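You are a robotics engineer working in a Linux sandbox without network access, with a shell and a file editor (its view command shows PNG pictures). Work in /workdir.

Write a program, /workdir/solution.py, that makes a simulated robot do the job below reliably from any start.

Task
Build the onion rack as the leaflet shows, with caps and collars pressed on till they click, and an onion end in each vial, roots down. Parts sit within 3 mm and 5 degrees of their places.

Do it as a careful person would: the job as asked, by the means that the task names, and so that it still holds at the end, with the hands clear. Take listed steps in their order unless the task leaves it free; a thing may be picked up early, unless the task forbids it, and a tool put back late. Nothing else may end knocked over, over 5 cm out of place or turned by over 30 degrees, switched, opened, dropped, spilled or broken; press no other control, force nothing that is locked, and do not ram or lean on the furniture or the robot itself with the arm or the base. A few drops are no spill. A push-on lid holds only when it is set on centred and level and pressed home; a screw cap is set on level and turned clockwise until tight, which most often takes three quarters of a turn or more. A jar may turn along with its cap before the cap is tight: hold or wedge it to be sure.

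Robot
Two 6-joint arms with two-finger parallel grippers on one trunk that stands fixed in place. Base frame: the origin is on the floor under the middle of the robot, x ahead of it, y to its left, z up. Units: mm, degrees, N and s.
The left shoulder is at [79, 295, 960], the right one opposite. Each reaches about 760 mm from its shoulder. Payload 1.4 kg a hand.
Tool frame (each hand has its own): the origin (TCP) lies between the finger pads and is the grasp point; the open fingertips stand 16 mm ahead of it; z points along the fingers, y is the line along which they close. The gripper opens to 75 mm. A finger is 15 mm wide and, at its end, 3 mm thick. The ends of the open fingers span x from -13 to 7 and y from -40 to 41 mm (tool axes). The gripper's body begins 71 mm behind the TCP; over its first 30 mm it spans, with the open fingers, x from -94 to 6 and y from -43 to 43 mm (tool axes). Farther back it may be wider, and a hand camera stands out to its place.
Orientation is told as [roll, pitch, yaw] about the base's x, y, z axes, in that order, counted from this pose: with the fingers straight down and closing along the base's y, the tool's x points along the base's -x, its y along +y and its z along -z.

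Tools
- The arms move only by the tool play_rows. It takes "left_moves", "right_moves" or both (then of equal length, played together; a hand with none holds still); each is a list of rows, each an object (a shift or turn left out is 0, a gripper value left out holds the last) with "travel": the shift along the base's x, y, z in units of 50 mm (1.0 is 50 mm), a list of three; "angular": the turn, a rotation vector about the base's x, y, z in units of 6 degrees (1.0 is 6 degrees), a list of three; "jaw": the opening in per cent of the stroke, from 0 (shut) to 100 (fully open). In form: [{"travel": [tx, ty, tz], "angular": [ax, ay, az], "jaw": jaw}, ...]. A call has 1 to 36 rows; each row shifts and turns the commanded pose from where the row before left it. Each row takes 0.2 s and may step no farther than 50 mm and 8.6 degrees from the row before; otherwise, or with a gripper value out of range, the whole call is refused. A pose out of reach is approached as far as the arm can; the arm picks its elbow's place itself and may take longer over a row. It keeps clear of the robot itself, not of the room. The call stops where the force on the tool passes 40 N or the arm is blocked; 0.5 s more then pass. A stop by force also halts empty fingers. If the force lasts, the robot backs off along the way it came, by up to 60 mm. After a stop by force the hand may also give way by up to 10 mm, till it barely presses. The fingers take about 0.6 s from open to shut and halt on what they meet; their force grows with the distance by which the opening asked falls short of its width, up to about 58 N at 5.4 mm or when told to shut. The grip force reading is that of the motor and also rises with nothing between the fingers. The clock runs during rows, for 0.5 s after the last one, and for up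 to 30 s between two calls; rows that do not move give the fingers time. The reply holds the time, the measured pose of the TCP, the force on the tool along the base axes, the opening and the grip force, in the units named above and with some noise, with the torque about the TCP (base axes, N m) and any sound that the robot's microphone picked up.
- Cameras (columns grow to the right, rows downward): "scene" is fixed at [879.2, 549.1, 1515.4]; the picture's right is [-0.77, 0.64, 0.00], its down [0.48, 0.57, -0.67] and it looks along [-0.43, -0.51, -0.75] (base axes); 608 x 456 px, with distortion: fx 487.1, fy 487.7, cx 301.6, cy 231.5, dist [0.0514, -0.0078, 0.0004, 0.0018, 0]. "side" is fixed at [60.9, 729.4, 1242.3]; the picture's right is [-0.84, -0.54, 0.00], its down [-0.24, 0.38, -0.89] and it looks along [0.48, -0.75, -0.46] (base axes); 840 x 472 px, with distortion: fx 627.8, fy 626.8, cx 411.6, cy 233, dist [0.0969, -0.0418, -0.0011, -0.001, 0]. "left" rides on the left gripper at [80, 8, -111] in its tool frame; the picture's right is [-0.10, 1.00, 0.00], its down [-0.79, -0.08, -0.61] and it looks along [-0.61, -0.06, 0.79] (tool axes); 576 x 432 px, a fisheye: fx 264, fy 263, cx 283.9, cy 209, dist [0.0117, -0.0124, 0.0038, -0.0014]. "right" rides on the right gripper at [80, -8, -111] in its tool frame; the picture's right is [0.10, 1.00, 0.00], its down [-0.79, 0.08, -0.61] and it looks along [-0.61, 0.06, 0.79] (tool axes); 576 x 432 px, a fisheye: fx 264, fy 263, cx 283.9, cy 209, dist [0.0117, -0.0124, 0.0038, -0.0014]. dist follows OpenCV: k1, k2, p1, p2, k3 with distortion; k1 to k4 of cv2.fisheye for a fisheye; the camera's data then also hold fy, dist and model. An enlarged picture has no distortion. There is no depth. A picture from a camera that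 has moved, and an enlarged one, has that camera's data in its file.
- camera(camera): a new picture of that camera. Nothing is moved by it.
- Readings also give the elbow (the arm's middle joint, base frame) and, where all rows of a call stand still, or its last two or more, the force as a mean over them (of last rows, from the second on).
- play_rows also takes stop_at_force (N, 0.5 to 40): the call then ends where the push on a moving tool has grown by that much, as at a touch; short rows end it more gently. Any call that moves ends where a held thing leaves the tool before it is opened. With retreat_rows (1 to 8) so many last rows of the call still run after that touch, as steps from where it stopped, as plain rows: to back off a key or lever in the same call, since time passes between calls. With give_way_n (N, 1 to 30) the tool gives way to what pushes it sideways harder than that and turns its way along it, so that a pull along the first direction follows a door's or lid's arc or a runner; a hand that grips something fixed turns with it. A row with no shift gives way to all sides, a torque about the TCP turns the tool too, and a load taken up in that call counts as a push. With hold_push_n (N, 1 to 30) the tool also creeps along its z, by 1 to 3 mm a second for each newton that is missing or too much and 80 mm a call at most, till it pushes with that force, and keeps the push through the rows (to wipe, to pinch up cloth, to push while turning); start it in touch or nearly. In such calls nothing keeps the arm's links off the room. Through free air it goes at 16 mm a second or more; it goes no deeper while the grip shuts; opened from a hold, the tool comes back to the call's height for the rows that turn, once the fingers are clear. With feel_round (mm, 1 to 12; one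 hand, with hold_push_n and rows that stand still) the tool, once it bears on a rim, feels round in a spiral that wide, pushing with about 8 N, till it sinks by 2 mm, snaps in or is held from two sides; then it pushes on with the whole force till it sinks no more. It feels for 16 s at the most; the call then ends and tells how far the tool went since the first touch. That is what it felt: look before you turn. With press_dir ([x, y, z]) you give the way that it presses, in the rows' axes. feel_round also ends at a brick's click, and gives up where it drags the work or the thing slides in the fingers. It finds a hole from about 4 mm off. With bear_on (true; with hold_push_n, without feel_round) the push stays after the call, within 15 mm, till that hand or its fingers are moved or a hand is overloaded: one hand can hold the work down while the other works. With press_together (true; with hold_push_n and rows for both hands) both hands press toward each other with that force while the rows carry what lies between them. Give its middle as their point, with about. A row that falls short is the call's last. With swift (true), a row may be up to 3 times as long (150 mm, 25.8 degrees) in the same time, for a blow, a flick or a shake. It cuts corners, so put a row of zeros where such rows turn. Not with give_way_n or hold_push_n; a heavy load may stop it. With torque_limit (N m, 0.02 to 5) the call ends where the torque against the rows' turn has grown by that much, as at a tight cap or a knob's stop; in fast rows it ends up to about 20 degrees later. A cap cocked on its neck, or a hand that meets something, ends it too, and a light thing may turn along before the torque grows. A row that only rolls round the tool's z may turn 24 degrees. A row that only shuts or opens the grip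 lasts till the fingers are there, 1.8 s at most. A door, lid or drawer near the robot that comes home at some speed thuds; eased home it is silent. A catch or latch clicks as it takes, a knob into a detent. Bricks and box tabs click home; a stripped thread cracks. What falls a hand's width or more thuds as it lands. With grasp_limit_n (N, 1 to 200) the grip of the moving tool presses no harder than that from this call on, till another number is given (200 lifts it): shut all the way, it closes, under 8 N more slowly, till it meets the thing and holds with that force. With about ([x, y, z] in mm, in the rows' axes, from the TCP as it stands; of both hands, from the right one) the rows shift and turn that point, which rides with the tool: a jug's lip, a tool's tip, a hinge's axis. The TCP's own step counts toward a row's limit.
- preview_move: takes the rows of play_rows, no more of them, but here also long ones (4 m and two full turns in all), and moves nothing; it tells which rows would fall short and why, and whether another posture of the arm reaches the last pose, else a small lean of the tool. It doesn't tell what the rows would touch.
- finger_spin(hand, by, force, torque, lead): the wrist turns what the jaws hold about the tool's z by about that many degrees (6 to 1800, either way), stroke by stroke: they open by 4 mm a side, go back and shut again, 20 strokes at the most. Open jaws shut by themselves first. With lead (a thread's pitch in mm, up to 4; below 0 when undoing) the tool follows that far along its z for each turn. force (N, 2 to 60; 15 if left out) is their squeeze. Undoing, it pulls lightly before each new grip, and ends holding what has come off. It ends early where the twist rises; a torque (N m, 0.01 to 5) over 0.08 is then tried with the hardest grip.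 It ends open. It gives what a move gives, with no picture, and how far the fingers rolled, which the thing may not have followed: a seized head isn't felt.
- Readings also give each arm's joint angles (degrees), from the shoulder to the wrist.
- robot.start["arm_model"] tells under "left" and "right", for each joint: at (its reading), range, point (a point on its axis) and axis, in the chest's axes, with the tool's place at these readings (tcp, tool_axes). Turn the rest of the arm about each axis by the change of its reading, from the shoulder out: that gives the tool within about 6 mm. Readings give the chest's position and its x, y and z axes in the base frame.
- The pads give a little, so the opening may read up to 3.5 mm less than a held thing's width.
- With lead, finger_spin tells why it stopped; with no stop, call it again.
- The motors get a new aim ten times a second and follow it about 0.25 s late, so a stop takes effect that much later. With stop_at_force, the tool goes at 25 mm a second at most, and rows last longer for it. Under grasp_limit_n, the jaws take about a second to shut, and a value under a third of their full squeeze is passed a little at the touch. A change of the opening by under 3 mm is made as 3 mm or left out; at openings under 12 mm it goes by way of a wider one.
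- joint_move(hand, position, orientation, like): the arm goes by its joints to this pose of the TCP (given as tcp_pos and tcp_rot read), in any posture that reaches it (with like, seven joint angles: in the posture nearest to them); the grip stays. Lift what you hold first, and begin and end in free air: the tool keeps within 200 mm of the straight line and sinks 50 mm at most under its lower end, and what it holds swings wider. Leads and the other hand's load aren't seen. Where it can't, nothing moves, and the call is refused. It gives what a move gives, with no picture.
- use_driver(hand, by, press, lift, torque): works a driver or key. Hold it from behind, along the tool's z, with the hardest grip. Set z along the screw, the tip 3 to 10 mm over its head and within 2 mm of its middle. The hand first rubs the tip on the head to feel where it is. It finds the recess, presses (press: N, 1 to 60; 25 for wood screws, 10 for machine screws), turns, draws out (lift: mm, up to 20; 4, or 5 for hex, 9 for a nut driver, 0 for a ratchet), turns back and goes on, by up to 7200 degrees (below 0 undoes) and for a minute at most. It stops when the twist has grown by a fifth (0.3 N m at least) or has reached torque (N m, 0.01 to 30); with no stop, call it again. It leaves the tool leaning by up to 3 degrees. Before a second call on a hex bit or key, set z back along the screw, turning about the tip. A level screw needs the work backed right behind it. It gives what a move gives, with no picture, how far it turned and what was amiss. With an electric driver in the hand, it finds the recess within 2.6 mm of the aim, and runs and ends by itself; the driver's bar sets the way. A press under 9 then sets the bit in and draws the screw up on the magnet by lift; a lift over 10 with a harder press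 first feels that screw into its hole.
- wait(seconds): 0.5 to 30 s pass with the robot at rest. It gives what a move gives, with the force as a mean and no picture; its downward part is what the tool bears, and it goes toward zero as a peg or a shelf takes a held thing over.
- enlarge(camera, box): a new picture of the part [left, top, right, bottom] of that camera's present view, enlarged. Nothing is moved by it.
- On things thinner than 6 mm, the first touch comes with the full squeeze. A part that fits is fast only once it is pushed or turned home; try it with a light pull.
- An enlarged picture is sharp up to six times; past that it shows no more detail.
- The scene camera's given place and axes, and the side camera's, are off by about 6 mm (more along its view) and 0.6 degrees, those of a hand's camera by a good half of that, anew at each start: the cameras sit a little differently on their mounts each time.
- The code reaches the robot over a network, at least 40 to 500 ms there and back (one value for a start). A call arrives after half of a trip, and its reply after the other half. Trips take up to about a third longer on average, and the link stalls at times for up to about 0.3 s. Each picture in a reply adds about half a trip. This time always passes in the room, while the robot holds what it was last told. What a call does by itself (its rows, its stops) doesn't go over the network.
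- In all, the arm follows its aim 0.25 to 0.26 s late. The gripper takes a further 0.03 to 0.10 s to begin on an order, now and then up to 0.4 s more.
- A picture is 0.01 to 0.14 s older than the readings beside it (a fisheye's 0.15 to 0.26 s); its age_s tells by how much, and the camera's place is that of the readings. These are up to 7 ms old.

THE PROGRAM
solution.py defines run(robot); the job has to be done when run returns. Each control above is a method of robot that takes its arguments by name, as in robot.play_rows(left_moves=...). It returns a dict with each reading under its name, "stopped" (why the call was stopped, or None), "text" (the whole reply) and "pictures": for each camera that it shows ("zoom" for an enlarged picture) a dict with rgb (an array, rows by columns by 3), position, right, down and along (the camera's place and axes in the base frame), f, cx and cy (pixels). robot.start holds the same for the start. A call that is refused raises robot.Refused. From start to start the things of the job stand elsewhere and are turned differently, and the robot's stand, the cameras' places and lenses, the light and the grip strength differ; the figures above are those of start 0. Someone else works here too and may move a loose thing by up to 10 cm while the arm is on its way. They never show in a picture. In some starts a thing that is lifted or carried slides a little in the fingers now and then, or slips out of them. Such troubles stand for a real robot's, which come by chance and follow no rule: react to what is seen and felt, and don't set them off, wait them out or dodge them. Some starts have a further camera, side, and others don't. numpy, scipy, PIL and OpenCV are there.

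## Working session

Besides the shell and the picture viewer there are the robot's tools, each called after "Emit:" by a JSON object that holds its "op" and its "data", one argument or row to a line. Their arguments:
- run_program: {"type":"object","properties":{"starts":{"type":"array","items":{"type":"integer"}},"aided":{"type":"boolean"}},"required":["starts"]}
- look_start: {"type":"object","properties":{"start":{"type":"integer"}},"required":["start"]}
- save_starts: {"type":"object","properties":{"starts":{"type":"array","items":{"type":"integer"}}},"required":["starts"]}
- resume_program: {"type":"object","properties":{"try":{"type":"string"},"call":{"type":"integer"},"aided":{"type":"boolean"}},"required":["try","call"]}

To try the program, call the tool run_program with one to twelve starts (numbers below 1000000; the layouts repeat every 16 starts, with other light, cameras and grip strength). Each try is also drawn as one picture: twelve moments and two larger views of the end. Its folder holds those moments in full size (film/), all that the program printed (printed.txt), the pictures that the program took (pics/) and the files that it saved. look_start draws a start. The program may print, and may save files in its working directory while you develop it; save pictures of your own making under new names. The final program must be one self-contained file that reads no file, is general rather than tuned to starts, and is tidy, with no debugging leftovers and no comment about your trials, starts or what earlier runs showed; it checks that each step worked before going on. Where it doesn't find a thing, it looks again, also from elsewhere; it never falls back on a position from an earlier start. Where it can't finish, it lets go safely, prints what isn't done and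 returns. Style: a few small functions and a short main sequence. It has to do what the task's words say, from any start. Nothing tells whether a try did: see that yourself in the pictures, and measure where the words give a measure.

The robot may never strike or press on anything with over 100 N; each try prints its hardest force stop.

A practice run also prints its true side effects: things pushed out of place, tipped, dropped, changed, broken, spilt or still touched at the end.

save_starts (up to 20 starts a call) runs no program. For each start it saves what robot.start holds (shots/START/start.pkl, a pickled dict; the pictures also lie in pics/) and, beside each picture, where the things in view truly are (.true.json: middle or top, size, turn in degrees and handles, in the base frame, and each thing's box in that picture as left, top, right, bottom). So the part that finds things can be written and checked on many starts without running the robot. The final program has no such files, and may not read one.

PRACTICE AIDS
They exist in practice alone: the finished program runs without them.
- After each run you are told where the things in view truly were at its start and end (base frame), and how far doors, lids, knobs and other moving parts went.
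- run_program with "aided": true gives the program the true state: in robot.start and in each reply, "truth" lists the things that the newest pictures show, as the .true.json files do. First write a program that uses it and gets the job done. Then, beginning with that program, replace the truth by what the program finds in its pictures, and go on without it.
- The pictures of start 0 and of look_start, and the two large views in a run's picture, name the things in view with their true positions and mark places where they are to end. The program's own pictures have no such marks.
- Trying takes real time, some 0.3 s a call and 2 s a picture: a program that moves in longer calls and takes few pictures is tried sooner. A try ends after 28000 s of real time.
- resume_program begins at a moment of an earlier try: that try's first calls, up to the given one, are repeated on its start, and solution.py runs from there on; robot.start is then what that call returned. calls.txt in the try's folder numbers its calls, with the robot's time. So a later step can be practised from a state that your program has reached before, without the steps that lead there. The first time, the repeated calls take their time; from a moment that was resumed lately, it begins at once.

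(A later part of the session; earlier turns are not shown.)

Emit:
{"op": "run_program", "data": {
  "starts": [336,337,338,339,340,341,342,343,344,345,346,347],
  "aided": true
}}

```text
start 336: the program ran to its end; ended at 936 s after 423 calls; force stops 0; side effects: none; picture: runs/046_start336/film.png
truly, at the start (base frame, mm): slate base middle [530.0, -42.0, 754.0], turned -85.0 degrees; square post middle [412.0, 254.0, 780.0], turned -178.0 degrees; square post middle [413.0, -72.0, 780.0], turned -63.0 degrees; vial rail middle [686.0, 41.0, 758.0], turned -96.0 degrees; growing vial middle [402.0, 308.0, 784.0], turned -152.0 degrees; green onion end middle [566.0, -310.0, 759.0], turned -66.0 degrees; growing vial middle [415.0, 102.0, 784.0], turned -112.0 degrees; green onion end middle [583.0, -347.0, 759.0], turned -66.0 degrees; growing vial middle [594.0, 347.0, 784.0], turned -93.0 degrees; green onion end middle [600.0, -383.0, 759.0], turned -66.0 degrees; growing vial middle [523.0, 196.0, 784.0], turned 36.0 degrees; green onion end middle [616.0, -420.0, 759.0], turned -66.0 degrees; post cap middle [508.0, 300.0, 749.0], turned -124.0 degrees; post cap middle [772.0, 239.0, 749.0], turned -21.0 degrees; vial collar middle [419.0, -3.0, 749.0], turned -123.0 degrees; vial collar middle [429.0, -215.0, 749.0], turned -176.0 degrees
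truly, at the end (base frame, mm): slate base middle [530.0, -42.0, 754.0], turned -85.0 degrees; square post middle [519.0, 89.0, 794.0], turned -85.0 degrees; square post middle [542.0, -174.0, 794.0], turned -85.0 degrees; vial rail middle [530.0, -43.0, 818.0], turned -85.0 degrees; growing vial middle [523.0, 41.0, 798.0], turned 161.0 degrees; green onion end middle [566.0, -310.0, 759.0], turned -66.0 degrees; growing vial middle [533.0, -70.0, 798.0], turned -134.0 degrees; green onion end middle [583.0, -347.0, 759.0], turned -66.0 degrees; growing vial middle [528.0, -14.0, 798.0], turned 78.0 degrees; green onion end middle [600.0, -383.0, 759.0], turned -66.0 degrees; growing vial middle [538.0, -125.0, 798.0], turned -102.0 degrees; green onion end middle [616.0, -420.0, 759.0], turned -66.0 degrees; post cap middle [519.0, 89.0, 833.0], turned -169.0 degrees; post cap middle [542.0, -174.0, 833.0], turned -57.0 degrees; vial collar middle [419.0, -3.0, 749.0], turned -123.0 degrees; vial collar middle [429.0, -215.0, 749.0], turned -176.0 degrees
Looking again: the vial was dropped on purpose.
Looking again: the vial was dropped on purpose.
The rack is built.

start 337: the program ran to its end; ended at 740 s after 395 calls; force stops 0; side effects: none; picture: runs/046_start337/film.png
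truly, at the start (base frame, mm): slate base middle [424.0, -92.0, 754.0], turned -92.0 degrees; square post middle [339.0, 47.0, 780.0], turned 41.0 degrees; square post middle [731.0, 237.0, 780.0], turned -31.0 degrees; vial rail middle [573.0, -65.0, 758.0], turned -83.0 degrees; growing vial middle [282.0, 286.0, 784.0], turned 29.0 degrees; green onion end middle [451.0, -314.0, 759.0], turned -70.0 degrees; growing vial middle [375.0, 159.0, 784.0], turned -76.0 degrees; green onion end middle [465.0, -352.0, 759.0], turned -70.0 degrees; growing vial middle [310.0, 207.0, 784.0], turned -111.0 degrees; green onion end middle [479.0, -390.0, 759.0], turned -70.0 degrees; growing vial middle [465.0, 192.0, 784.0], turned -117.0 degrees; green onion end middle [492.0, -427.0, 759.0], turned -70.0 degrees; post cap middle [500.0, 96.0, 749.0], turned 82.0 degrees; post cap middle [592.0, 151.0, 749.0], turned -53.0 degrees; vial collar middle [476.0, -536.0, 749.0], turned 23.0 degrees; vial collar middle [603.0, -313.0, 749.0], turned -73.0 degrees
truly, at the end (base frame, mm): slate base middle [424.0, -92.0, 754.0], turned -92.0 degrees; square post middle [420.0, -224.0, 794.0], turned -2.0 degrees; square post middle [429.0, 40.0, 794.0], turned -2.0 degrees; vial rail middle [424.0, -92.0, 818.0], turned -92.0 degrees; growing vial middle [426.0, -65.0, 798.0], turned -5.0 degrees; green onion end middle [451.0, -314.0, 759.0], turned -70.0 degrees; growing vial middle [422.0, -176.0, 798.0], turned -159.0 degrees; green onion end middle [465.0, -352.0, 759.0], turned -70.0 degrees; growing vial middle [423.0, -121.0, 798.0], turned -8.0 degrees; green onion end middle [479.0, -390.0, 759.0], turned -70.0 degrees; growing vial middle [427.0, -8.0, 798.0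], turned -150.0 degrees; green onion end middle [492.0, -427.0, 759.0], turned -70.0 degrees; post cap middle [429.0, 40.0, 833.0], turned 60.0 degrees; post cap middle [420.0, -224.0, 833.0], turned -105.0 degrees; vial collar middle [476.0, -536.0, 749.0], turned 23.0 degrees; vial collar middle [603.0, -313.0, 749.0], turned -73.0 degrees
Looking again: the vial was dropped on purpose.
Looking again: the vial was dropped on purpose.
The rack is built.

start 338: the program ran to its end; ended at 1040 s after 439 calls; force stops 0; side effects: none; picture: runs/046_start338/film.png
truly, at the start (base frame, mm): slate base middle [457.0, -144.0, 754.0], turned 85.0 degrees; square post middle [415.0, 171.0, 780.0], turned -16.0 degrees; square post middle [657.0, 204.0, 780.0], turned 155.0 degrees; vial rail middle [574.0, -146.0, 758.0], turned -96.0 degrees; growing vial middle [377.0, 249.0, 784.0], turned 163.0 degrees; green onion end middle [553.0, -363.0, 759.0], turned -75.0 degrees; growing vial middle [486.0, 166.0, 784.0], turned -72.0 degrees; green onion end middle [564.0, -402.0, 759.0], turned -75.0 degrees; growing vial middle [525.0, 241.0, 784.0], turned -104.0 degrees; green onion end middle [574.0, -441.0, 759.0], turned -75.0 degrees; growing vial middle [399.0, 74.0, 784.0], turned -79.0 degrees; green onion end middle [584.0, -479.0, 759.0], turned -75.0 degrees; post cap middle [660.0, 130.0, 749.0], turned 124.0 degrees; post cap middle [556.0, 64.0, 749.0], turned -47.0 degrees; vial collar middle [335.0, -198.0, 749.0], turned -135.0 degrees; vial collar middle [307.0, -380.0, 749.0], turned 105.0 degrees
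truly, at the end (base frame, mm): slate base middle [457.0, -144.0, 754.0], turned 85.0 degrees; square post middle [469.0, -13.0, 794.0], turned -5.0 degrees; square post middle [444.0, -276.0, 794.0], turned 84.0 degrees; vial rail middle [456.0, -144.0, 818.0], turned -95.0 degrees; growing vial middle [464.0, -61.0, 798.0], turned 125.0 degrees; green onion end middle [553.0, -363.0, 759.0], turned -75.0 degrees; growing vial middle [459.0, -116.0, 798.0], turned 92.0 degrees; green onion end middle [564.0, -402.0, 759.0], turned -75.0 degrees; growing vial middle [448.0, -228.0, 798.0], turned 119.0 degrees; green onion end middle [574.0, -441.0, 759.0], turned -75.0 degrees; growing vial middle [454.0, -172.0, 798.0], turned -114.0 degrees; green onion end middle [584.0, -479.0, 759.0], turned -75.0 degrees; post cap middle [444.0, -276.0, 833.0], turned 70.0 degrees; post cap middle [469.0, -13.0, 833.0], turned -63.0 degrees; vial collar middle [335.0, -198.0, 749.0], turned -135.0 degrees; vial collar middle [307.0, -380.0, 749.0], turned 105.0 degrees
Looking again: the vial was dropped on purpose.
Looking again: the vial was dropped on purpose.
The rack is built.

start 339: the program ran to its end; ended at 930 s after 408 calls; force stops 0; side effects: none; picture: runs/046_start339/film.png
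truly, at the start (base frame, mm): slate base middle [483.0, -128.0, 754.0], turned -92.0 degrees; square post middle [401.0, -80.0, 780.0], turned 170.0 degrees; square post middle [650.0, 217.0, 780.0], turned 99.0 degrees; vial rail middle [611.0, -86.0, 758.0], turned 94.0 degrees; growing vial middle [351.0, 276.0, 784.0], turned -133.0 degrees; green onion end middle [588.0, -384.0, 759.0], turned -91.0 degrees; growing vial middle [355.0, 56.0, 784.0], turned -64.0 degrees; green onion end middle [587.0, -424.0, 759.0], turned -91.0 degrees; growing vial middle [390.0, 163.0, 784.0], turned 159.0 degrees; green onion end middle [586.0, -464.0, 759.0], turned -91.0 degrees; growing vial middle [452.0, 159.0, 784.0], turned 176.0 degrees; green onion end middle [585.0, -504.0, 759.0], turned -91.0 degrees; post cap middle [523.0, 117.0, 749.0], turned 87.0 degrees; post cap middle [707.0, 156.0, 749.0], turned 95.0 degrees; vial collar middle [474.0, -534.0, 749.0], turned -103.0 degrees; vial collar middle [461.0, -407.0, 749.0], turned -41.0 degrees
truly, at the end (base frame, mm): slate base middle [483.0, -128.0, 754.0], turned -92.0 degrees; square post middle [479.0, -259.0, 794.0], turned 178.0 degrees; square post middle [488.0, 5.0, 794.0], turned 88.0 degrees; vial rail middle [484.0, -127.0, 818.0], turned 88.0 degrees; growing vial middle [486.0, -44.0, 798.0], turned 164.0 degrees; green onion end middle [588.0, -384.0, 759.0], turned -91.0 degrees; growing vial middle [483.0, -155.0, 798.0], turned -95.0 degrees; green onion end middle [587.0, -424.0, 759.0], turned -91.0 degrees; growing vial middle [485.0, -100.0, 798.0], turned -58.0 degrees; green onion end middle [586.0, -464.0, 759.0], turned -91.0 degrees; growing vial middle [481.0, -212.0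, 798.0], turned -145.0 degrees; green onion end middle [585.0, -504.0, 759.0], turned -91.0 degrees; post cap middle [488.0, 5.0, 833.0], turned 97.0 degrees; post cap middle [479.0, -259.0, 833.0], turned 54.0 degrees; vial collar middle [474.0, -534.0, 749.0], turned -103.0 degrees; vial collar middle [461.0, -407.0, 749.0], turned -41.0 degrees
Looking again: the vial was dropped on purpose.
Looking again: the vial was dropped on purpose.
The rack is built.

start 340: the program ran to its end; ended at 878 s after 390 calls; force stops 0; side effects: none; picture: runs/046_start340/film.png
truly, at the start (base frame, mm): slate base middle [420.0, -120.0, 754.0], turned -88.0 degrees; square post middle [480.0, 180.0, 780.0], turned -178.0 degrees; square post middle [465.0, 245.0, 780.0], turned 133.0 degrees; vial rail middle [567.0, -196.0, 758.0], turned -80.0 degrees; growing vial middle [281.0, 253.0, 784.0], turned -83.0 degrees; green onion end middle [498.0, -406.0, 759.0], turned -82.0 degrees; growing vial middle [327.0, 195.0, 784.0], turned -31.0 degrees; green onion end middle [503.0, -446.0, 759.0], turned -82.0 degrees; growing vial middle [400.0, 199.0, 784.0], turned -60.0 degrees; green onion end middle [508.0, -486.0, 759.0], turned -82.0 degrees; growing vial middle [531.0, 29.0, 784.0], turned -163.0 degrees; green onion end middle [514.0, -525.0, 759.0], turned -82.0 degrees; post cap middle [501.0, 113.0, 749.0], turned 58.0 degrees; post cap middle [569.0, 177.0, 749.0], turned -16.0 degrees; vial collar middle [305.0, -256.0, 749.0], turned 63.0 degrees; vial collar middle [292.0, -347.0, 749.0], turned 12.0 degrees
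truly, at the end (base frame, mm): slate base middle [420.0, -120.0, 754.0], turned -88.0 degrees; square post middle [416.0, 13.0, 794.0], turned 92.0 degrees; square post middle [425.0, -251.0, 794.0], turned 92.0 degrees; vial rail middle [420.0, -119.0, 818.0], turned -88.0 degrees; growing vial middle [419.0, -92.0, 798.0], turned -122.0 degrees; green onion end middle [498.0, -406.0, 759.0], turned -82.0 degrees; growing vial middle [420.0, -148.0, 798.0], turned 83.0 degrees; green onion end middle [503.0, -446.0, 759.0], turned -82.0 degrees; growing vial middle [423.0, -204.0, 798.0], turned -82.0 degrees; green onion end middle [508.0, -486.0, 759.0], turned -82.0 degrees; growing vial middle [417.0, -36.0, 798.0], turned 176.0 degrees; green onion end middle [514.0, -525.0, 759.0], turned -82.0 degrees; post cap middle [425.0, -251.0, 833.0], turned 39.0 degrees; post cap middle [416.0, 13.0, 833.0], turned -45.0 degrees; vial collar middle [305.0, -256.0, 749.0], turned 63.0 degrees; vial collar middle [292.0, -347.0, 749.0], turned 12.0 degrees
Looking again: the vial was dropped on purpose.
Looking again: the vial was dropped on purpose.
The rack is built.

start 341: the program ran to its end; ended at 831 s after 402 calls; force stops 0; side effects: none; picture: runs/046_start341/film.png
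truly, at the start (base frame, mm): slate base middle [553.0, -54.0, 754.0], turned -96.0 degrees; square post middle [365.0, 12.0, 780.0], turned -158.0 degrees; square post middle [401.0, 169.0, 780.0], turned -149.0 degrees; vial rail middle [669.0, -17.0, 758.0], turned -86.0 degrees; growing vial middle [433.0, 358.0, 784.0], turned -54.0 degrees; green onion end middle [588.0, -258.0, 759.0], turned -90.0 degrees; growing vial middle [457.0, 268.0, 784.0], turned -100.0 degrees; green onion end middle [588.0, -298.0, 759.0], turned -90.0 degrees; growing vial middle [530.0, 283.0, 784.0], turned -86.0 degrees; green onion end middle [588.0, -338.0, 759.0], turned -90.0 degrees; growing vial middle [624.0, 253.0, 784.0], turned 49.0 degrees; green onion end middle [588.0, -378.0, 759.0], turned -90.0 degrees; post cap middle [550.0, 173.0, 749.0], turned -147.0 degrees; post cap middle [616.0, 178.0, 749.0], turned -44.0 degrees; vial collar middle [443.0, -175.0, 749.0], turned -137.0 degrees; vial collar middle [629.0, -486.0, 749.0], turned -112.0 degrees
truly, at the end (base frame, mm): slate base middle [553.0, -54.0, 754.0], turned -96.0 degrees; square post middle [540.0, -185.0, 794.0], turned 174.0 degrees; square post middle [568.0, 77.0, 794.0], turned -96.0 degrees; vial rail middle [553.0, -53.0, 818.0], turned -96.0 degrees; growing vial middle [557.0, -26.0, 798.0], turned -101.0 degrees; green onion end middle [588.0, -258.0, 759.0], turned -90.0 degrees; growing vial middle [545.0, -138.0, 798.0], turned 67.0 degrees; green onion end middle [588.0, -298.0, 759.0], turned -90.0 degrees; growing vial middle [563.0, 29.0, 798.0], turned -122.0 degrees; green onion end middle [588.0, -338.0, 759.0], turned -90.0 degrees; growing vial middle [550.0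, -82.0, 798.0], turned -36.0 degrees; green onion end middle [588.0, -378.0, 759.0], turned -90.0 degrees; post cap middle [568.0, 77.0, 833.0], turned -154.0 degrees; post cap middle [540.0, -185.0, 833.0], turned -78.0 degrees; vial collar middle [443.0, -175.0, 749.0], turned -137.0 degrees; vial collar middle [629.0, -486.0, 749.0], turned -112.0 degrees
Looking again: the vial was dropped on purpose.
Looking again: the vial was dropped on purpose.
The rack is built.

start 342: the program ran to its end; ended at 970 s after 422 calls; force stops 0; side effects: none; picture: runs/046_start342/film.png
truly, at the start (base frame, mm): slate base middle [451.0, -42.0, 754.0], turned -83.0 degrees; square post middle [529.0, 159.0, 780.0], turned 46.0 degrees; square post middle [345.0, 71.0, 780.0], turned -121.0 degrees; vial rail middle [577.0, -87.0, 758.0], turned -96.0 degrees; growing vial middle [278.0, 288.0, 784.0], turned -142.0 degrees; green onion end middle [497.0, -314.0, 759.0], turned -83.0 degrees; growing vial middle [325.0, 212.0, 784.0], turned -78.0 degrees; green onion end middle [502.0, -354.0, 759.0], turned -83.0 degrees; growing vial middle [456.0, 304.0, 784.0], turned -88.0 degrees; green onion end middle [506.0, -393.0, 759.0], turned -83.0 degrees; growing vial middle [303.0, 133.0, 784.0], turned -45.0 degrees; green onion end middle [511.0, -433.0, 759.0], turned -83.0 degrees; post cap middle [453.0, 228.0, 749.0], turned -61.0 degrees; post cap middle [543.0, 226.0, 749.0], turned -143.0 degrees; vial collar middle [403.0, -246.0, 749.0], turned 5.0 degrees; vial collar middle [348.0, -58.0, 749.0], turned 44.0 degrees
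truly, at the end (base frame, mm): slate base middle [451.0, -42.0, 754.0], turned -83.0 degrees; square post middle [435.0, 89.0, 794.0], turned 97.0 degrees; square post middle [468.0, -173.0, 794.0], turned -173.0 degrees; vial rail middle [451.0, -41.0, 818.0], turned -83.0 degrees; growing vial middle [448.0, -14.0, 798.0], turned -175.0 degrees; green onion end middle [497.0, -314.0, 759.0], turned -83.0 degrees; growing vial middle [462.0, -125.0, 798.0], turned 31.0 degrees; green onion end middle [502.0, -354.0, 759.0], turned -83.0 degrees; growing vial middle [441.0, 41.0, 798.0], turned -122.0 degrees; green onion end middle [506.0, -393.0, 759.0], turned -83.0 degrees; growing vial middle [455.0, -70.0, 798.0], turned 20.0 degrees; green onion end middle [511.0, -433.0, 759.0], turned -83.0 degrees; post cap middle [468.0, -173.0, 833.0], turned -92.0 degrees; post cap middle [435.0, 89.0, 833.0], turned -156.0 degrees; vial collar middle [403.0, -246.0, 749.0], turned 5.0 degrees; vial collar middle [348.0, -58.0, 749.0], turned 44.0 degrees
Looking again: the vial was dropped on purpose.
Looking again: the vial was dropped on purpose.
The rack is built.

start 343: the program ran to its end; ended at 753 s after 406 calls; force stops 0; side effects: none; picture: runs/046_start343/film.png
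truly, at the start (base frame, mm): slate base middle [459.0, 18.0, 754.0], turned -100.0 degrees; square post middle [303.0, 427.0, 780.0], turned 152.0 degrees; square post middle [408.0, 214.0, 780.0], turned -46.0 degrees; vial rail middle [589.0, 1.0, 758.0], turned -83.0 degrees; growing vial middle [350.0, 266.0, 784.0], turned -59.0 degrees; green onion end middle [538.0, -209.0, 759.0], turned -90.0 degrees; growing vial middle [427.0, 294.0, 784.0], turned -64.0 degrees; green onion end middle [538.0, -249.0, 759.0], turned -90.0 degrees; growing vial middle [489.0, 414.0, 784.0], turned -113.0 degrees; green onion end middle [538.0, -289.0, 759.0], turned -90.0 degrees; growing vial middle [636.0, 208.0, 784.0], turned 46.0 degrees; green onion end middle [538.0, -329.0, 759.0], turned -90.0 degrees; post cap middle [554.0, 214.0, 749.0], turned 92.0 degrees; post cap middle [705.0, 283.0, 749.0], turned 160.0 degrees; vial collar middle [387.0, -403.0, 749.0], turned -17.0 degrees; vial collar middle [366.0, -263.0, 749.0], turned -101.0 degrees
truly, at the end (base frame, mm): slate base middle [459.0, 18.0, 754.0], turned -100.0 degrees; square post middle [437.0, -112.0, 794.0], turned 170.0 degrees; square post middle [482.0, 149.0, 794.0], turned -10.0 degrees; vial rail middle [459.0, 19.0, 818.0], turned -100.0 degrees; growing vial middle [463.0, 46.0, 798.0], turned -57.0 degrees; green onion end middle [538.0, -209.0, 759.0], turned -90.0 degrees; growing vial middle [473.0, 101.0, 798.0], turned -104.0 degrees; green onion end middle [538.0, -249.0, 759.0], turned -90.0 degrees; growing vial middle [444.0, -65.0, 798.0], turned 11.0 degrees; green onion end middle [538.0, -289.0, 759.0], turned -90.0 degrees; growing vial middle [454.0, -9.0,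 798.0], turned 16.0 degrees; green onion end middle [538.0, -329.0, 759.0], turned -90.0 degrees; post cap middle [482.0, 149.0, 833.0], turned 72.0 degrees; post cap middle [437.0, -112.0, 833.0], turned 111.0 degrees; vial collar middle [387.0, -403.0, 749.0], turned -17.0 degrees; vial collar middle [366.0, -263.0, 749.0], turned -101.0 degrees
Looking again: the vial was dropped on purpose.
Looking again: the vial was dropped on purpose.
The rack is built.

start 344: the program ran to its end; ended at 868 s after 451 calls; force stops 0; side effects: none; picture: runs/046_start344/film.png
truly, at the start (base frame, mm): slate base middle [515.0, -61.0, 754.0], turned -89.0 degrees; square post middle [428.0, 24.0, 780.0], turned -13.0 degrees; square post middle [401.0, 107.0, 780.0], turned -15.0 degrees; vial rail middle [617.0, -98.0, 758.0], turned -91.0 degrees; growing vial middle [351.0, 302.0, 784.0], turned 76.0 degrees; green onion end middle [580.0, -302.0, 759.0], turned -90.0 degrees; growing vial middle [339.0, 146.0, 784.0], turned -111.0 degrees; green onion end middle [581.0, -342.0, 759.0], turned -90.0 degrees; growing vial middle [555.0, 261.0, 784.0], turned 97.0 degrees; green onion end middle [581.0, -382.0, 759.0], turned -90.0 degrees; growing vial middle [438.0, 207.0, 784.0], turned 148.0 degrees; green onion end middle [582.0, -422.0, 759.0], turned -90.0 degrees; post cap middle [531.0, 169.0, 749.0], turned -61.0 degrees; post cap middle [592.0, 107.0, 749.0], turned 100.0 degrees; vial collar middle [428.0, -108.0, 749.0], turned 73.0 degrees; vial collar middle [423.0, -204.0, 749.0], turned 104.0 degrees
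truly, at the end (base frame, mm): slate base middle [515.0, -61.0, 754.0], turned -89.0 degrees; square post middle [517.0, -194.0, 794.0], turned -89.0 degrees; square post middle [513.0, 70.0, 794.0], turned 1.0 degrees; vial rail middle [515.0, -62.0, 818.0], turned -89.0 degrees; growing vial middle [514.0, 23.0, 798.0], turned 35.0 degrees; green onion end middle [580.0, -302.0, 759.0], turned -90.0 degrees; growing vial middle [516.0, -89.0, 798.0], turned -140.0 degrees; green onion end middle [581.0, -342.0, 759.0], turned -90.0 degrees; growing vial middle [515.0, -33.0, 798.0], turned -68.0 degrees; green onion end middle [581.0, -382.0, 759.0], turned -90.0 degrees; growing vial middle [516.0, -145.0, 798.0], turned -44.0 degrees; green onion end middle [582.0, -422.0, 759.0], turned -90.0 degrees; post cap middle [513.0, 70.0, 833.0], turned -90.0 degrees; post cap middle [517.0, -194.0, 833.0], turned 101.0 degrees; vial collar middle [428.0, -108.0, 749.0], turned 73.0 degrees; vial collar middle [423.0, -204.0, 749.0], turned 104.0 degrees
Looking again: the vial was dropped on purpose.
Looking again: the vial was dropped on purpose.
The rack is built.

start 345: the program ran to its end; ended at 1012 s after 480 calls; force stops 0; side effects: none; picture: runs/046_start345/film.png
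truly, at the start (base frame, mm): slate base middle [410.0, 12.0, 754.0], turned -89.0 degrees; square post middle [782.0, 214.0, 780.0], turned 64.0 degrees; square post middle [545.0, 229.0, 780.0], turned -36.0 degrees; vial rail middle [565.0, 34.0, 758.0], turned -87.0 degrees; growing vial middle [287.0, 384.0, 784.0], turned -91.0 degrees; green onion end middle [459.0, -205.0, 759.0], turned -72.0 degrees; growing vial middle [301.0, 250.0, 784.0], turned 63.0 degrees; green onion end middle [472.0, -243.0, 759.0], turned -72.0 degrees; growing vial middle [436.0, 373.0, 784.0], turned -23.0 degrees; green onion end middle [485.0, -281.0, 759.0], turned -72.0 degrees; growing vial middle [415.0, 297.0, 784.0], turned -151.0 degrees; green onion end middle [497.0, -319.0, 759.0], turned -72.0 degrees; post cap middle [496.0, 178.0, 749.0], turned -68.0 degrees; post cap middle [638.0, 257.0, 749.0], turned -152.0 degrees; vial collar middle [528.0, -407.0, 749.0], turned 177.0 degrees; vial collar middle [312.0, 81.0, 749.0], turned -81.0 degrees
truly, at the end (base frame, mm): slate base middle [410.0, 12.0, 754.0], turned -89.0 degrees; square post middle [413.0, -120.0, 794.0], turned 1.0 degrees; square post middle [408.0, 144.0, 794.0], turned 1.0 degrees; vial rail middle [410.0, 12.0, 818.0], turned -89.0 degrees; growing vial middle [410.0, 41.0, 798.0], turned -150.0 degrees; green onion end middle [459.0, -205.0, 759.0], turned -72.0 degrees; growing vial middle [412.0, -71.0, 798.0], turned 80.0 degrees; green onion end middle [472.0, -243.0, 759.0], turned -72.0 degrees; growing vial middle [411.0, -15.0, 798.0], turned 123.0 degrees; green onion end middle [485.0, -281.0, 759.0], turned -72.0 degrees; growing vial middle [409.0, 96.0, 798.0],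 turned 170.0 degrees; green onion end middle [497.0, -319.0, 759.0], turned -72.0 degrees; post cap middle [408.0, 144.0, 833.0], turned -77.0 degrees; post cap middle [413.0, -120.0, 833.0], turned 169.0 degrees; vial collar middle [528.0, -407.0, 749.0], turned 177.0 degrees; vial collar middle [312.0, 81.0, 749.0], turned -81.0 degrees
Looking again: the post cannot be gripped as planned.
Looking again: no hand can take the next post to its place.
Looking again: the vial was dropped on purpose.
Looking again: the vial was dropped on purpose.
The rack is built.

start 346: the program ran to its end; ended at 1986 s after 956 calls; force stops 0; side effects: none; picture: runs/046_start346/film.png
truly, at the start (base frame, mm): slate base middle [451.0, -95.0, 754.0], turned -83.0 degrees; square post middle [292.0, 75.0, 780.0], turned 53.0 degrees; square post middle [559.0, 318.0, 780.0], turned -117.0 degrees; vial rail middle [567.0, -70.0, 758.0], turned -88.0 degrees; growing vial middle [306.0, 292.0, 784.0], turned -32.0 degrees; green onion end middle [433.0, -353.0, 759.0], turned -83.0 degrees; growing vial middle [348.0, 99.0, 784.0], turned -55.0 degrees; green onion end middle [438.0, -392.0, 759.0], turned -83.0 degrees; growing vial middle [520.0, 263.0, 784.0], turned 27.0 degrees; green onion end middle [443.0, -432.0, 759.0], turned -83.0 degrees; growing vial middle [429.0, 157.0, 784.0], turned -22.0 degrees; green onion end middle [448.0, -472.0, 759.0], turned -83.0 degrees; post cap middle [468.0, 104.0, 749.0], turned -8.0 degrees; post cap middle [597.0, 206.0, 749.0], turned 153.0 degrees; vial collar middle [319.0, -383.0, 749.0], turned -90.0 degrees; vial collar middle [272.0, -44.0, 749.0], turned -106.0 degrees
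truly, at the end (base frame, mm): slate base middle [451.0, -95.0, 754.0], turned -83.0 degrees; square post middle [468.0, -225.0, 794.0], turned 7.0 degrees; square post middle [435.0, 36.0, 794.0], turned -82.0 degrees; vial rail middle [452.0, -94.0, 818.0], turned -83.0 degrees; growing vial middle [306.0, 292.0, 784.0], turned -32.0 degrees; green onion end middle [433.0, -353.0, 759.0], turned -83.0 degrees; growing vial middle [348.0, 99.0, 784.0], turned -55.0 degrees; green onion end middle [438.0, -392.0, 759.0], turned -83.0 degrees; growing vial middle [520.0, 263.0, 784.0], turned 27.0 degrees; green onion end middle [443.0, -432.0, 759.0], turned -83.0 degrees; growing vial middle [429.0, 157.0, 784.0], turned -22.0 degrees; green onion end middle [448.0, -472.0, 759.0], turned -83.0 degrees; post cap middle [337.0, -103.0, 749.0], turned -165.0 degrees; post cap middle [435.0, 36.0, 833.0], turned 131.0 degrees; vial collar middle [319.0, -383.0, 749.0], turned -90.0 degrees; vial collar middle [272.0, -44.0, 749.0], turned -106.0 degrees
Looking again: the cap is not where it was seen.
Looking again: the cap does not go into its place.
Looking again: the cap does not go into its place.
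Looking again: the cap does not go into its place.
Looking again: the cap does not go into its place.
Looking again: the cap cannot be put in as it now sits in the hand.
Looking again: the cap does not go into its place.
Looking again: the cap does not go into its place.
Looking again: the cap does not go into its place.
Looking again: the cap does not go into its place.
Not done, because not every cap could be put in. Still to be put in: 1 x cap, 4 x vial, 4 x collar, 4 x onion.

start 347: the program ran to its end; ended at 1005 s after 469 calls; force stops 0; side effects: none; picture: runs/046_start347/film.png
truly, at the start (base frame, mm): slate base middle [396.0, 55.0, 754.0], turned 108.0 degrees; square post middle [552.0, 11.0, 780.0], turned 16.0 degrees; square post middle [610.0, 357.0, 780.0], turned 147.0 degrees; vial rail middle [617.0, -30.0, 758.0], turned -90.0 degrees; growing vial middle [328.0, 341.0, 784.0], turned 146.0 degrees; green onion end middle [477.0, -223.0, 759.0], turned -100.0 degrees; growing vial middle [406.0, 276.0, 784.0], turned -113.0 degrees; green onion end middle [470.0, -263.0, 759.0], turned -100.0 degrees; growing vial middle [484.0, 363.0, 784.0], turned -64.0 degrees; green onion end middle [464.0, -302.0, 759.0], turned -100.0 degrees; growing vial middle [531.0, 220.0, 784.0], turned -88.0 degrees; green onion end middle [457.0, -341.0, 759.0], turned -100.0 degrees; post cap middle [604.0, 251.0, 749.0], turned -119.0 degrees; post cap middle [537.0, 164.0, 749.0], turned 100.0 degrees; vial collar middle [340.0, -289.0, 749.0], turned -154.0 degrees; vial collar middle [431.0, -456.0, 749.0], turned 166.0 degrees
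truly, at the end (base frame, mm): slate base middle [396.0, 55.0, 754.0], turned 108.0 degrees; square post middle [437.0, -71.0, 794.0], turned 18.0 degrees; square post middle [356.0, 181.0, 794.0], turned -162.0 degrees; vial rail middle [396.0, 54.0, 818.0], turned -72.0 degrees; growing vial middle [423.0, -25.0, 798.0], turned 36.0 degrees; green onion end middle [477.0, -223.0, 759.0], turned -100.0 degrees; growing vial middle [370.0, 135.0, 798.0], turned -146.0 degrees; green onion end middle [470.0, -263.0, 759.0], turned -100.0 degrees; growing vial middle [387.0, 82.0, 798.0], turned 112.0 degrees; green onion end middle [464.0, -302.0, 759.0], turned -100.0 degrees; growing vial middle [405.0, 28.0, 798.0], turned -111.0 degrees; green onion end middle [457.0, -341.0, 759.0], turned -100.0 degrees; post cap middle [437.0, -71.0, 833.0], turned -161.0 degrees; post cap middle [356.0, 181.0, 833.0], turned 129.0 degrees; vial collar middle [340.0, -289.0, 749.0], turned -154.0 degrees; vial collar middle [431.0, -456.0, 749.0], turned 166.0 degrees
Looking again: the vial was dropped on purpose.
Looking again: the vial was dropped on purpose.
Looking again: the vial slipped out of the fingers.
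The rack is built.
```

```bash
cd /workdir/dev && export OMP_NUM_THREADS=1 OPENBLAS_NUM_THREADS=1; cat sy.py; cat load.py; grep -h MOUTH ../runs/046_start*/printed.txt | head; for s in 336 337 338 339 340 341 342 343 344 345 347; do echo == $s; python3 sy.py 046_start$s 0 2000 MOUTH | cut -c1-220; done
```

```text
"""sy.py RUN_startS lo hi [regex]: compact says"""
from summ import *
lo,hi=int(sys.argv[2]),int(sys.argv[3])
for n,t in cached('/workdir/runs/'+sys.argv[1]):
    if lo<=n<=hi and (len(sys.argv)<5 or re.search(sys.argv[4],t)): print(n,re.sub(r'\s+',' ',t).replace('array','').replace('[ ','[').replace(' ]',']')[:170])
import cv2, pickle, glob, os, numpy as np
from PIL import Image
def rundir(k):
    return sorted(glob.glob(f'/workdir/runs/{k}*'))[0] if isinstance(k,str) else sorted(glob.glob(f'/workdir/runs/{k:03d}_*'))[0]
def load(k, pixels=True):
    d=rundir(k); out=[]; cnt={}
    with open(d+'/log.pkl','rb') as f:
        while True:
            try: n,name,kw,r=pickle.load(f)
            except EOFError: break
            if pixels:
                for c,p in r.get('pictures',{}).items():
                    if 'png' in p: p['rgb']=cv2.imdecode(p['png'],1)
                    else:
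                        k=cnt.get(c,0); cnt[c]=k+1
                        p['rgb']=np.array(Image.open(sorted(glob.glob(f'{d}/pics/*_{c}.png'))[k]).convert('RGB'))
            out.append((n,name,kw,r))
    return out
== 336
247 MOUTH [507.5 207.9 756.1] dir 136 [[0.65, 0.74, 0.63, 0.72, 0.77, 0.73], [0.76, 0.83, 0.74, 0.83, 0.77, 0.83]]
307 MOUTH [572.8 338.9 756.1] dir -168 [[0.64, 0.64, 0.61, 0.65, 0.64, 0.68], [0.74, 0.76, 0.68, 0.75, 0.71, 0.78]]
325 MOUTH [509.4 206.3 755.9] dir 136 [[0.67, 0.72, 0.6, 0.67, 0.78, 0.73], [0.77, 0.83, 0.71, 0.83, 0.78, 0.84]]
== 337
257 MOUTH [383.4 169.3 756.1] dir 25 [[0.71, 0.79, 0.59, 0.75, 0.73, 0.75], [0.72, 0.76, 0.58, 0.76, 0.73, 0.7]]
313 MOUTH [298.8 182.4 756.] dir -105 [[0.65, 0.72, 0.74, 0.65, 0.79], [0.75, 0.77, 0.7, 0.73, 0.74]]
331 MOUTH [383.5 168.5 756.] dir 25 [[0.72, 0.77, 0.63, 0.74, 0.71, 0.75], [0.71, 0.75, 0.57, 0.75, 0.74, 0.71]]
== 338
263 MOUTH [500.1 273.5 756.] dir 130 [[0.56, 0.59, 0.51, 0.59, 0.65, 0.57], [0.58, 0.67, 0.48, 0.61, 0.59, 0.61]]
322 MOUTH [461.7 167. 755.9] dir -159 [[0.73, 0.71, 0.59, 0.75, 0.73, 0.67], [0.74, 0.77, 0.6, 0.79, 0.78, 0.74]]
340 MOUTH [500.1 276.8 756.] dir 131 [[0.59, 0.71, 0.5, 0.59, 0.59, 0.57], [0.64, 0.82, 0.5, 0.69, 0.6, 0.6]]
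== 339
248 MOUTH [445.6 196. 755.9] dir 143 [[0.78, 0.81, 0.71, 0.8, 0.67, 0.79], [0.61, 0.74, 0.63, 0.68, 0.67, 0.71]]
309 MOUTH [368.4 148.5 755.9] dir -146 [[0.64, 0.75, 0.58, 0.7, 0.71, 0.72], [0.74, 0.78, 0.67, 0.74, 0.8, 0.82]]
327 MOUTH [465.5 221.9 755.9] dir 143 [[0.74, 0.84, 0.66, 0.83, 0.74, 0.8], [0.55, 0.74, 0.64, 0.71, 0.71, 0.73]]
== 340
248 MOUTH [420.1 188.8 756.] dir -25 [[0.64, 0.71, 0.63, 0.71, 0.74, 0.78], [0.71, 0.72, 0.65, 0.82, 0.75, 0.74]]
305 MOUTH [312.8 172.9 756.] dir -121 [[0.74, 0.64, 0.73, 0.82, 0.8], [0.74, 0.59, 0.72, 0.75, 0.73]]
323 MOUTH [416.2 186.9 756.] dir -26 [[0.71, 0.72, 0.67, 0.77, 0.74, 0.75], [0.64, 0.72, 0.66, 0.72, 0.65, 0.67]]
== 341
245 MOUTH [635.3 265. 756.] dir 76 [[0.76, 0.71, 0.75, 0.73, 0.73, 0.77], [0.73, 0.78, 0.73, 0.77, 0.73, 0.73]]
304 MOUTH [440.3 277.4 756.] dir 121 [[0.76, 0.83, 0.74, 0.78, 0.7, 0.78], [0.66, 0.7, 0.65, 0.77, 0.61, 0.74]]
322 MOUTH [632. 261.2 755.9] dir 77 [[0.77, 0.79, 0.69, 0.79, 0.75, 0.7], [0.75, 0.71, 0.62, 0.8, 0.75, 0.72]]
== 342
248 MOUTH [306.1 115.9 755.9] dir 173 [[0.82, 0.8, 0.67, 0.78, 0.71, 0.81], [0.7, 0.73, 0.66, 0.79, 0.71, 0.73]]
304 MOUTH [307.6 200.5 755.9] dir -145 [[0.77, 0.81, 0.72, 0.82, 0.84], [0.63, 0.72, 0.77, 0.75, 0.71]]
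322 MOUTH [305.7 117.4 756.] dir 172 [[0.75, 0.82, 0.74, 0.8, 0.71, 0.81], [0.72, 0.72, 0.68, 0.78, 0.69, 0.73]]
== 343
253 MOUTH [463.9 400.4 755.9] dir -95 [[0.73, 0.76, 0.81, 0.79, 0.78, 0.83], [0.75, 0.72, 0.73, 0.79, 0.7, 0.72]]
310 MOUTH [381.8 261.8 756.1] dir -30 [[0.62, 0.77, 0.66, 0.73, 0.69, 0.8], [0.69, 0.77, 0.7, 0.79, 0.77, 0.78]]
328 MOUTH [463.2 399.8 756.] dir -97 [[0.74, 0.77, 0.77, 0.78, 0.78, 0.83], [0.73, 0.73, 0.75, 0.72, 0.71, 0.7]]
== 344
277 MOUTH [524. 272.2 756.] dir 160 [[0.73, 0.8, 0.72, 0.8, 0.84, 0.82], [0.64, 0.7, 0.63, 0.7, 0.81, 0.7]]
336 MOUTH [413.6 198.5 755.9] dir -165 [[0.69, 0.68, 0.69, 0.75, 0.67, 0.68], [0.73, 0.77, 0.79, 0.77, 0.81, 0.82]]
354 MOUTH [526.2 271.3 755.9] dir 160 [[0.73, 0.8, 0.74, 0.8, 0.76, 0.82], [0.61, 0.7, 0.66, 0.7, 0.66, 0.71]]
== 345
309 MOUTH [416.6 364.5 755.9] dir -132 [[0.79, 0.82, 0.73, 0.77, 0.83, 0.76], [0.71, 0.72, 0.63, 0.73, 0.74, 0.67]]
363 MOUTH [320.2 233.9 756.] dir -69 [[0.7, 0.76, 0.73, 0.84, 0.85], [0.7, 0.75, 0.76, 0.75, 0.84]]
381 MOUTH [414.9 364.6 756.] dir -131 [[0.68, 0.73, 0.64, 0.75, 0.74, 0.67], [0.77, 0.83, 0.73, 0.77, 0.84, 0.77]]
== 347
242 MOUTH [332.5 361.8 756.] dir 97 [[0.74, 0.8, 0.72, 0.69, 0.7], [0.76, 0.7, 0.73, 0.71, 0.61]]
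299 MOUTH [333.1 361.5 756.2] dir 96 [[0.75, 0.8, 0.72, 0.71, 0.78], [0.77, 0.7, 0.75, 0.74, 0.79]]
317 MOUTH [472.3 354.3 755.9] dir -140 [[0.69, 0.7, 0.59, 0.66, 0.69, 0.65], [0.77, 0.78, 0.66, 0.75, 0.78, 0.76]]
391 MOUTH [473. 354.5 755.9] dir -139 [[0.64, 0.62, 0.63, 0.66, 0.66, 0.63], [0.77, 0.78, 0.68, 0.75, 0.78, 0.76]]
409 MOUTH [340.7 366.3 755.9] dir 99 [[0.72, 0.81, 0.74, 0.7, 0.7, 0.78], [0.74, 0.71, 0.69, 0.75, 0.74, 0.8]]
```

```bash
cd /workdir/dev && export OMP_NUM_THREADS=1 OPENBLAS_NUM_THREADS=1; python3 sy.py 046_start346 100 330 | cut -c1-200 | head -120
```

```text
103  CHECK post 0.82 [-0.2 -0. 0.8 -0.1 -0.5 0.7] true (([0.1, -0. , 0.]), 0) calls 1 ok
103 PLAN rail right final [571 -68 757] -> [458 -93 812] cost 1.1 pitch 21>21 hold [0. 5.2 14.5] t=171 cpu 0
112  picked: moved [-0.2 0.1 -1.4] share 0.88 gap 28.5 load [-0.3 -0. -0.2] true (([1.8, 1.3, 0.3]), 1)
114  sight load 0.74 [-0.2 -0. -0.4 -0.1 0.5 0.1] rack 0.76 [-2. -0.5 1.1] tilt 1 true (([-0.2, 0.6, 0.7]), 1)
116  sight load 0.74 [-0. 0. 0.1 0.1 -0. 0.] rack 0.78 [0. 0.1 -0.1] tilt 0 true (([-0.5, -0.3, 0.1]), 1)
119  enter True h 11.3 [-0.6 -0.8 11.1 -0.1 0.1 0.3] F [3.9, 2.6, 6.3] gap 27.6 clicks 0 true (([-1., -0., 11.]), 5)
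120  sink True h 10.8 [0.6 -0.5 10.7 0. -0.2 0.3] F [0.1, -0.4, 9.6] gap 27.6 clicks 0 true (([0., 0., 12.]), 5)
124  CHECK rail 0.85 [0.8 0.6 0.1 0.1 0.2 0.] true (([1., 1., 0.]), 0) calls 1 ok
124 PLAN cap left final [600 208 748] -> [439 35 824] cost 2.4 pitch 21>21 hold [-2.8 0.5 20.5] t=219 cpu 1
133  picked: moved [1.6 1.5 -3.1] share 0.85 gap 22.5 load [-0.1 0. -0.3] true (([-3.3, -2.2, 2.7]), 1)
135  sight load 0.95 [1.5 -0.3 -1.4 0.3 2.7 -0.1] rack 0.62 [0.7 1.5 -0.8] tilt 2 true (([0.8, 1.9, -0.3]), 1)
137  sight load 0.94 [0. -0. 0.1 0.2 0.1 -0.1] rack 0.58 [-1.3 0.5 1.] tilt 1 true (([-0.8, 2. , 1.7]), 3)
140  enter True h 0.1 [0.1 -0.9 0.1 -0.1 -0.1 -0.4] F [1.4, -1.9, 5.5] gap 22.5 clicks 0 true (([-0.9, -0. , 2.1]), 3)
143  press True h -1.0 [0.4 -1.6 -1. 0.1 -0.1 -0.7] F [0.9, 0.3, -0.1] gap 22.5 clicks 1 true (([-0.9, -0. , 0.1]), 1)
146 PLAN cap left relay [471 105 748] -> [340 -100 743] cost 3.1 pitch 6>6 hold [-0.8 -0.1 21.] t=308 cpu 4
154  picked: moved [2. -0.6 -2.2] share 0.90 gap 22.5 load [-3.3 0. -0.1] true (([-4.5, 0.5, 2.2]), 1)
162  set down cap load 0.92 [2.1 -0.4 -0.3 -0. 3.1 0.] true (([25.4, -40.4, 0.1]), 180)
162 PLAN cap right final [340 -100 748] -> [471 -224 824] cost 2.3 pitch 15>15 hold [0.7 -1.9 20.7] t=265 cpu 1
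165 TROUBLE the cap is not where it was seen
195 STOCK 9s base [456.8 -94.8 754.] [0.83, 0.8, 0.79, 0.66] rack 5 cap[367, -141] collar[320, -177] collar[327, 16] collar[277, -43] collar[326, -383] onion[448, -391] onion
195 PLAN cap right final [367 -141 748] -> [474 -225 824] cost 3.0 pitch 21>21 hold [-2.8 -0.5 20.5] t=424 cpu 1
203  picked: moved [-0.1 1.1 0.4] share 0.89 gap 22.8 load [0.1 0. 0.2] true (([-0.7, -1.3, 0.4]), 180)
205  sight load 0.98 [-2. 0.5 1. 0. 0.9 -0.] rack 0.64 [-1.3 0.3 1.2] tilt 1 true (([-3.3, -0.4, 2.8]), 180)
207  sight load 0.96 [0. -0. -0. -0.1 -0.1 0.] rack 0.63 [0.7 0.5 0.1] tilt 1 true (([-2.1, 0.5, 3.1]), 179)
210  enter False h 6.8 [1.3 0.1 6.7 0. -0.3 -0.1] F [1.6, 0.3, 9.0] gap 22.5 clicks 0 true (([-0.9, 0.2, 10.1]), 179)
214  sight load 0.97 [-0. 0. -0. 0.1 0. -0.] rack 0.67 [0.2 0. 1.1] tilt 1 true (([-1.2, 0.2, 3.5]), 179)
216  sight load 0.97 [0. 0. -0.1 -0. 0. 0.] rack 0.65 [-0.2 -0.2 -1.3] tilt 1 true (([-2.1, 0.2, 2.5]), 179)
219  enter False h 6.8 [1.8 1.4 6.7 0.1 -0.5 0.] F [-1.2, -1.0, 8.4] gap 22.5 clicks 0 true (([-0.8, 1.1, 10.1]), 179)
223  sight load 0.97 [-0. -0. 0.1 -0.1 -0.1 0.] rack 0.67 [0.7 0.4 0.5] tilt 2 true (([-1.4, 1.1, 2.2]), 179)
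225  sight load 0.95 [0. 0. -0.2 0.2 -0.1 -0.1] rack 0.68 [-0. -0.1 -1.] tilt 1 true (([-1.1, 0.1, 2.4]), 179)
228  enter False h 7.4 [1.2 0.1 7.4 0.2 -0.1 0.] F [1.5, 0.3, 8.1] gap 22.5 clicks 0 true (([-0.4, 0.4, 10.2]), 179)
232  sight load 0.97 [-0.1 -0. 0.1 -0. 0.1 0.] rack 0.66 [0.1 0.1 1.] tilt 1 true (([-1.2, 1. , 2.1]), 179)
234  sight load 0.97 [0. -0. 0. -0.1 -0. 0.] rack 0.69 [-0.2 0.3 -0.9] tilt 1 true (([-1.6, 0.6, 2.2]), 179)
237  enter False h 7.0 [0.7 1. 6.9 0.1 -0.4 0.2] F [0.7, 0.0, 8.5] gap 22.5 clicks 0 true (([-1.4, 1.8, 10.1]), 179)
241  sight load 0.97 [1.2 -0. 3.2 0.1 0.1 -0.] rack 0.66 [0.2 -0.4 0.9] tilt 2 true (([-1.5, 0.7, 1.8]), 179)
243  sight load 0.96 [0. -0. -0. -0.1 -0. 0.] rack 0.65 [-0. -0.2 -1.1] tilt 1 true (([-1.4, 0.5, 1.8]), 179)
246  enter False h 7.3 [2.8 0.7 7.2 0.1 -0.5 0.1] F [1.9, -0.6, 8.8] gap 22.5 clicks 0 true (([1. , 0.8, 10.2]), 179)
248 TROUBLE the cap does not go into its place
278 STOCK 9s base [456.8 -94.5 754.] [0.83, 0.81, 0.78, 0.75] rack 5 collar[320, -179] collar[325, 15] collar[326, -384] collar[275, -44] onion[454, -432] onion[448, -392] on
286  set down cap load 0.91 [-0.2 0.1 0.2 -0.8 -1. 0.3] true (([-1.1, -3.9, 0.1]), 180)
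286 PLAN cap right final [345 -100 748] -> [474 -225 824] cost 2.6 pitch 12>12 hold [-0.6 -1.6 20.8] t=622 cpu 1
294  picked: moved [-1.3 -1. -0.5] share 0.82 gap 22.5 load [-2.3 0. -0.3] true (([-1.4, -3.2, -0.6]), 180)
296  sight load 0.96 [0.1 0.5 1. 0.2 1.2 -0.1] rack 0.57 [-0. 0.9 0.4] tilt 1 true (([-1. , -1.1, 2.2]), 179)
298  sight load 0.97 [0. 0. -0. -0.1 -0. 0.] rack 0.56 [0.1 0.2 -0.5] tilt 1 true (([-0.5, -0.1, 1.7]), 179)
301  enter False h 7.3 [0.4 1.3 7.2 0.3 -0.1 0.2] F [2.7, -0.8, 9.0] gap 22.5 clicks 0 true (([-0. , 0. , 10.1]), 180)
305  sight load 0.98 [-0. -0. 0.1 0. 0. -0.] rack 0.58 [-0. 0.5 1.5] tilt 0 true (([-0.6, -0.6, 2.4]), 180)
307  sight load 0.96 [0. -0. -0. 0.1 0. -0.] rack 0.56 [-0.4 0.1 -0.8] tilt 1 true (([-0.4, -0.6, 3.1]), 179)
310  enter False h 6.6 [1.9 0.1 6.6 -0. -0.3 -0.1] F [2.9, -0.1, 9.2] gap 22.5 clicks 0 true (([1. , 0.1, 10.1]), 180)
314  sight load 0.97 [0.1 0. -0.2 -0.1 -0.1 0.] rack 0.59 [0.4 -0.6 0.8] tilt 1 true (([-0.8, -0.7, 3.]), 179)
316  sight load 0.96 [0. -0. -0. -0. -0. 0.] rack 0.59 [-0.4 0. -0.7] tilt 0 true (([-0.9, -0.4, 3.2]), 180)
319  enter False h 6.7 [0.2 0. 6.6 0.2 -0.3 -0.1] F [0.7, -0.8, 8.0] gap 22.5 clicks 0 true (([-1. , -0.4, 10.1]), 180)
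323  sight load 0.98 [-0.1 0. 0.2 0. 0. -0.] rack 0.56 [0.2 0.6 0.9] tilt 0 true (([-0.2, -0.8, 3.]), 180)
325  sight load 0.96 [-0. -0. 0. -0. -0. 0.] rack 0.59 [-0. -0.2 -1.] tilt 0 true (([-1. , -0.5, 2.8]), 180)
328  enter False h 6.8 [2.3 0.6 6.6 0.2 -0.5 0.3] F [-0.9, 1.0, 7.7] gap 22.5 clicks 0 true (([1. , 0.6, 10.1]), 180)
```

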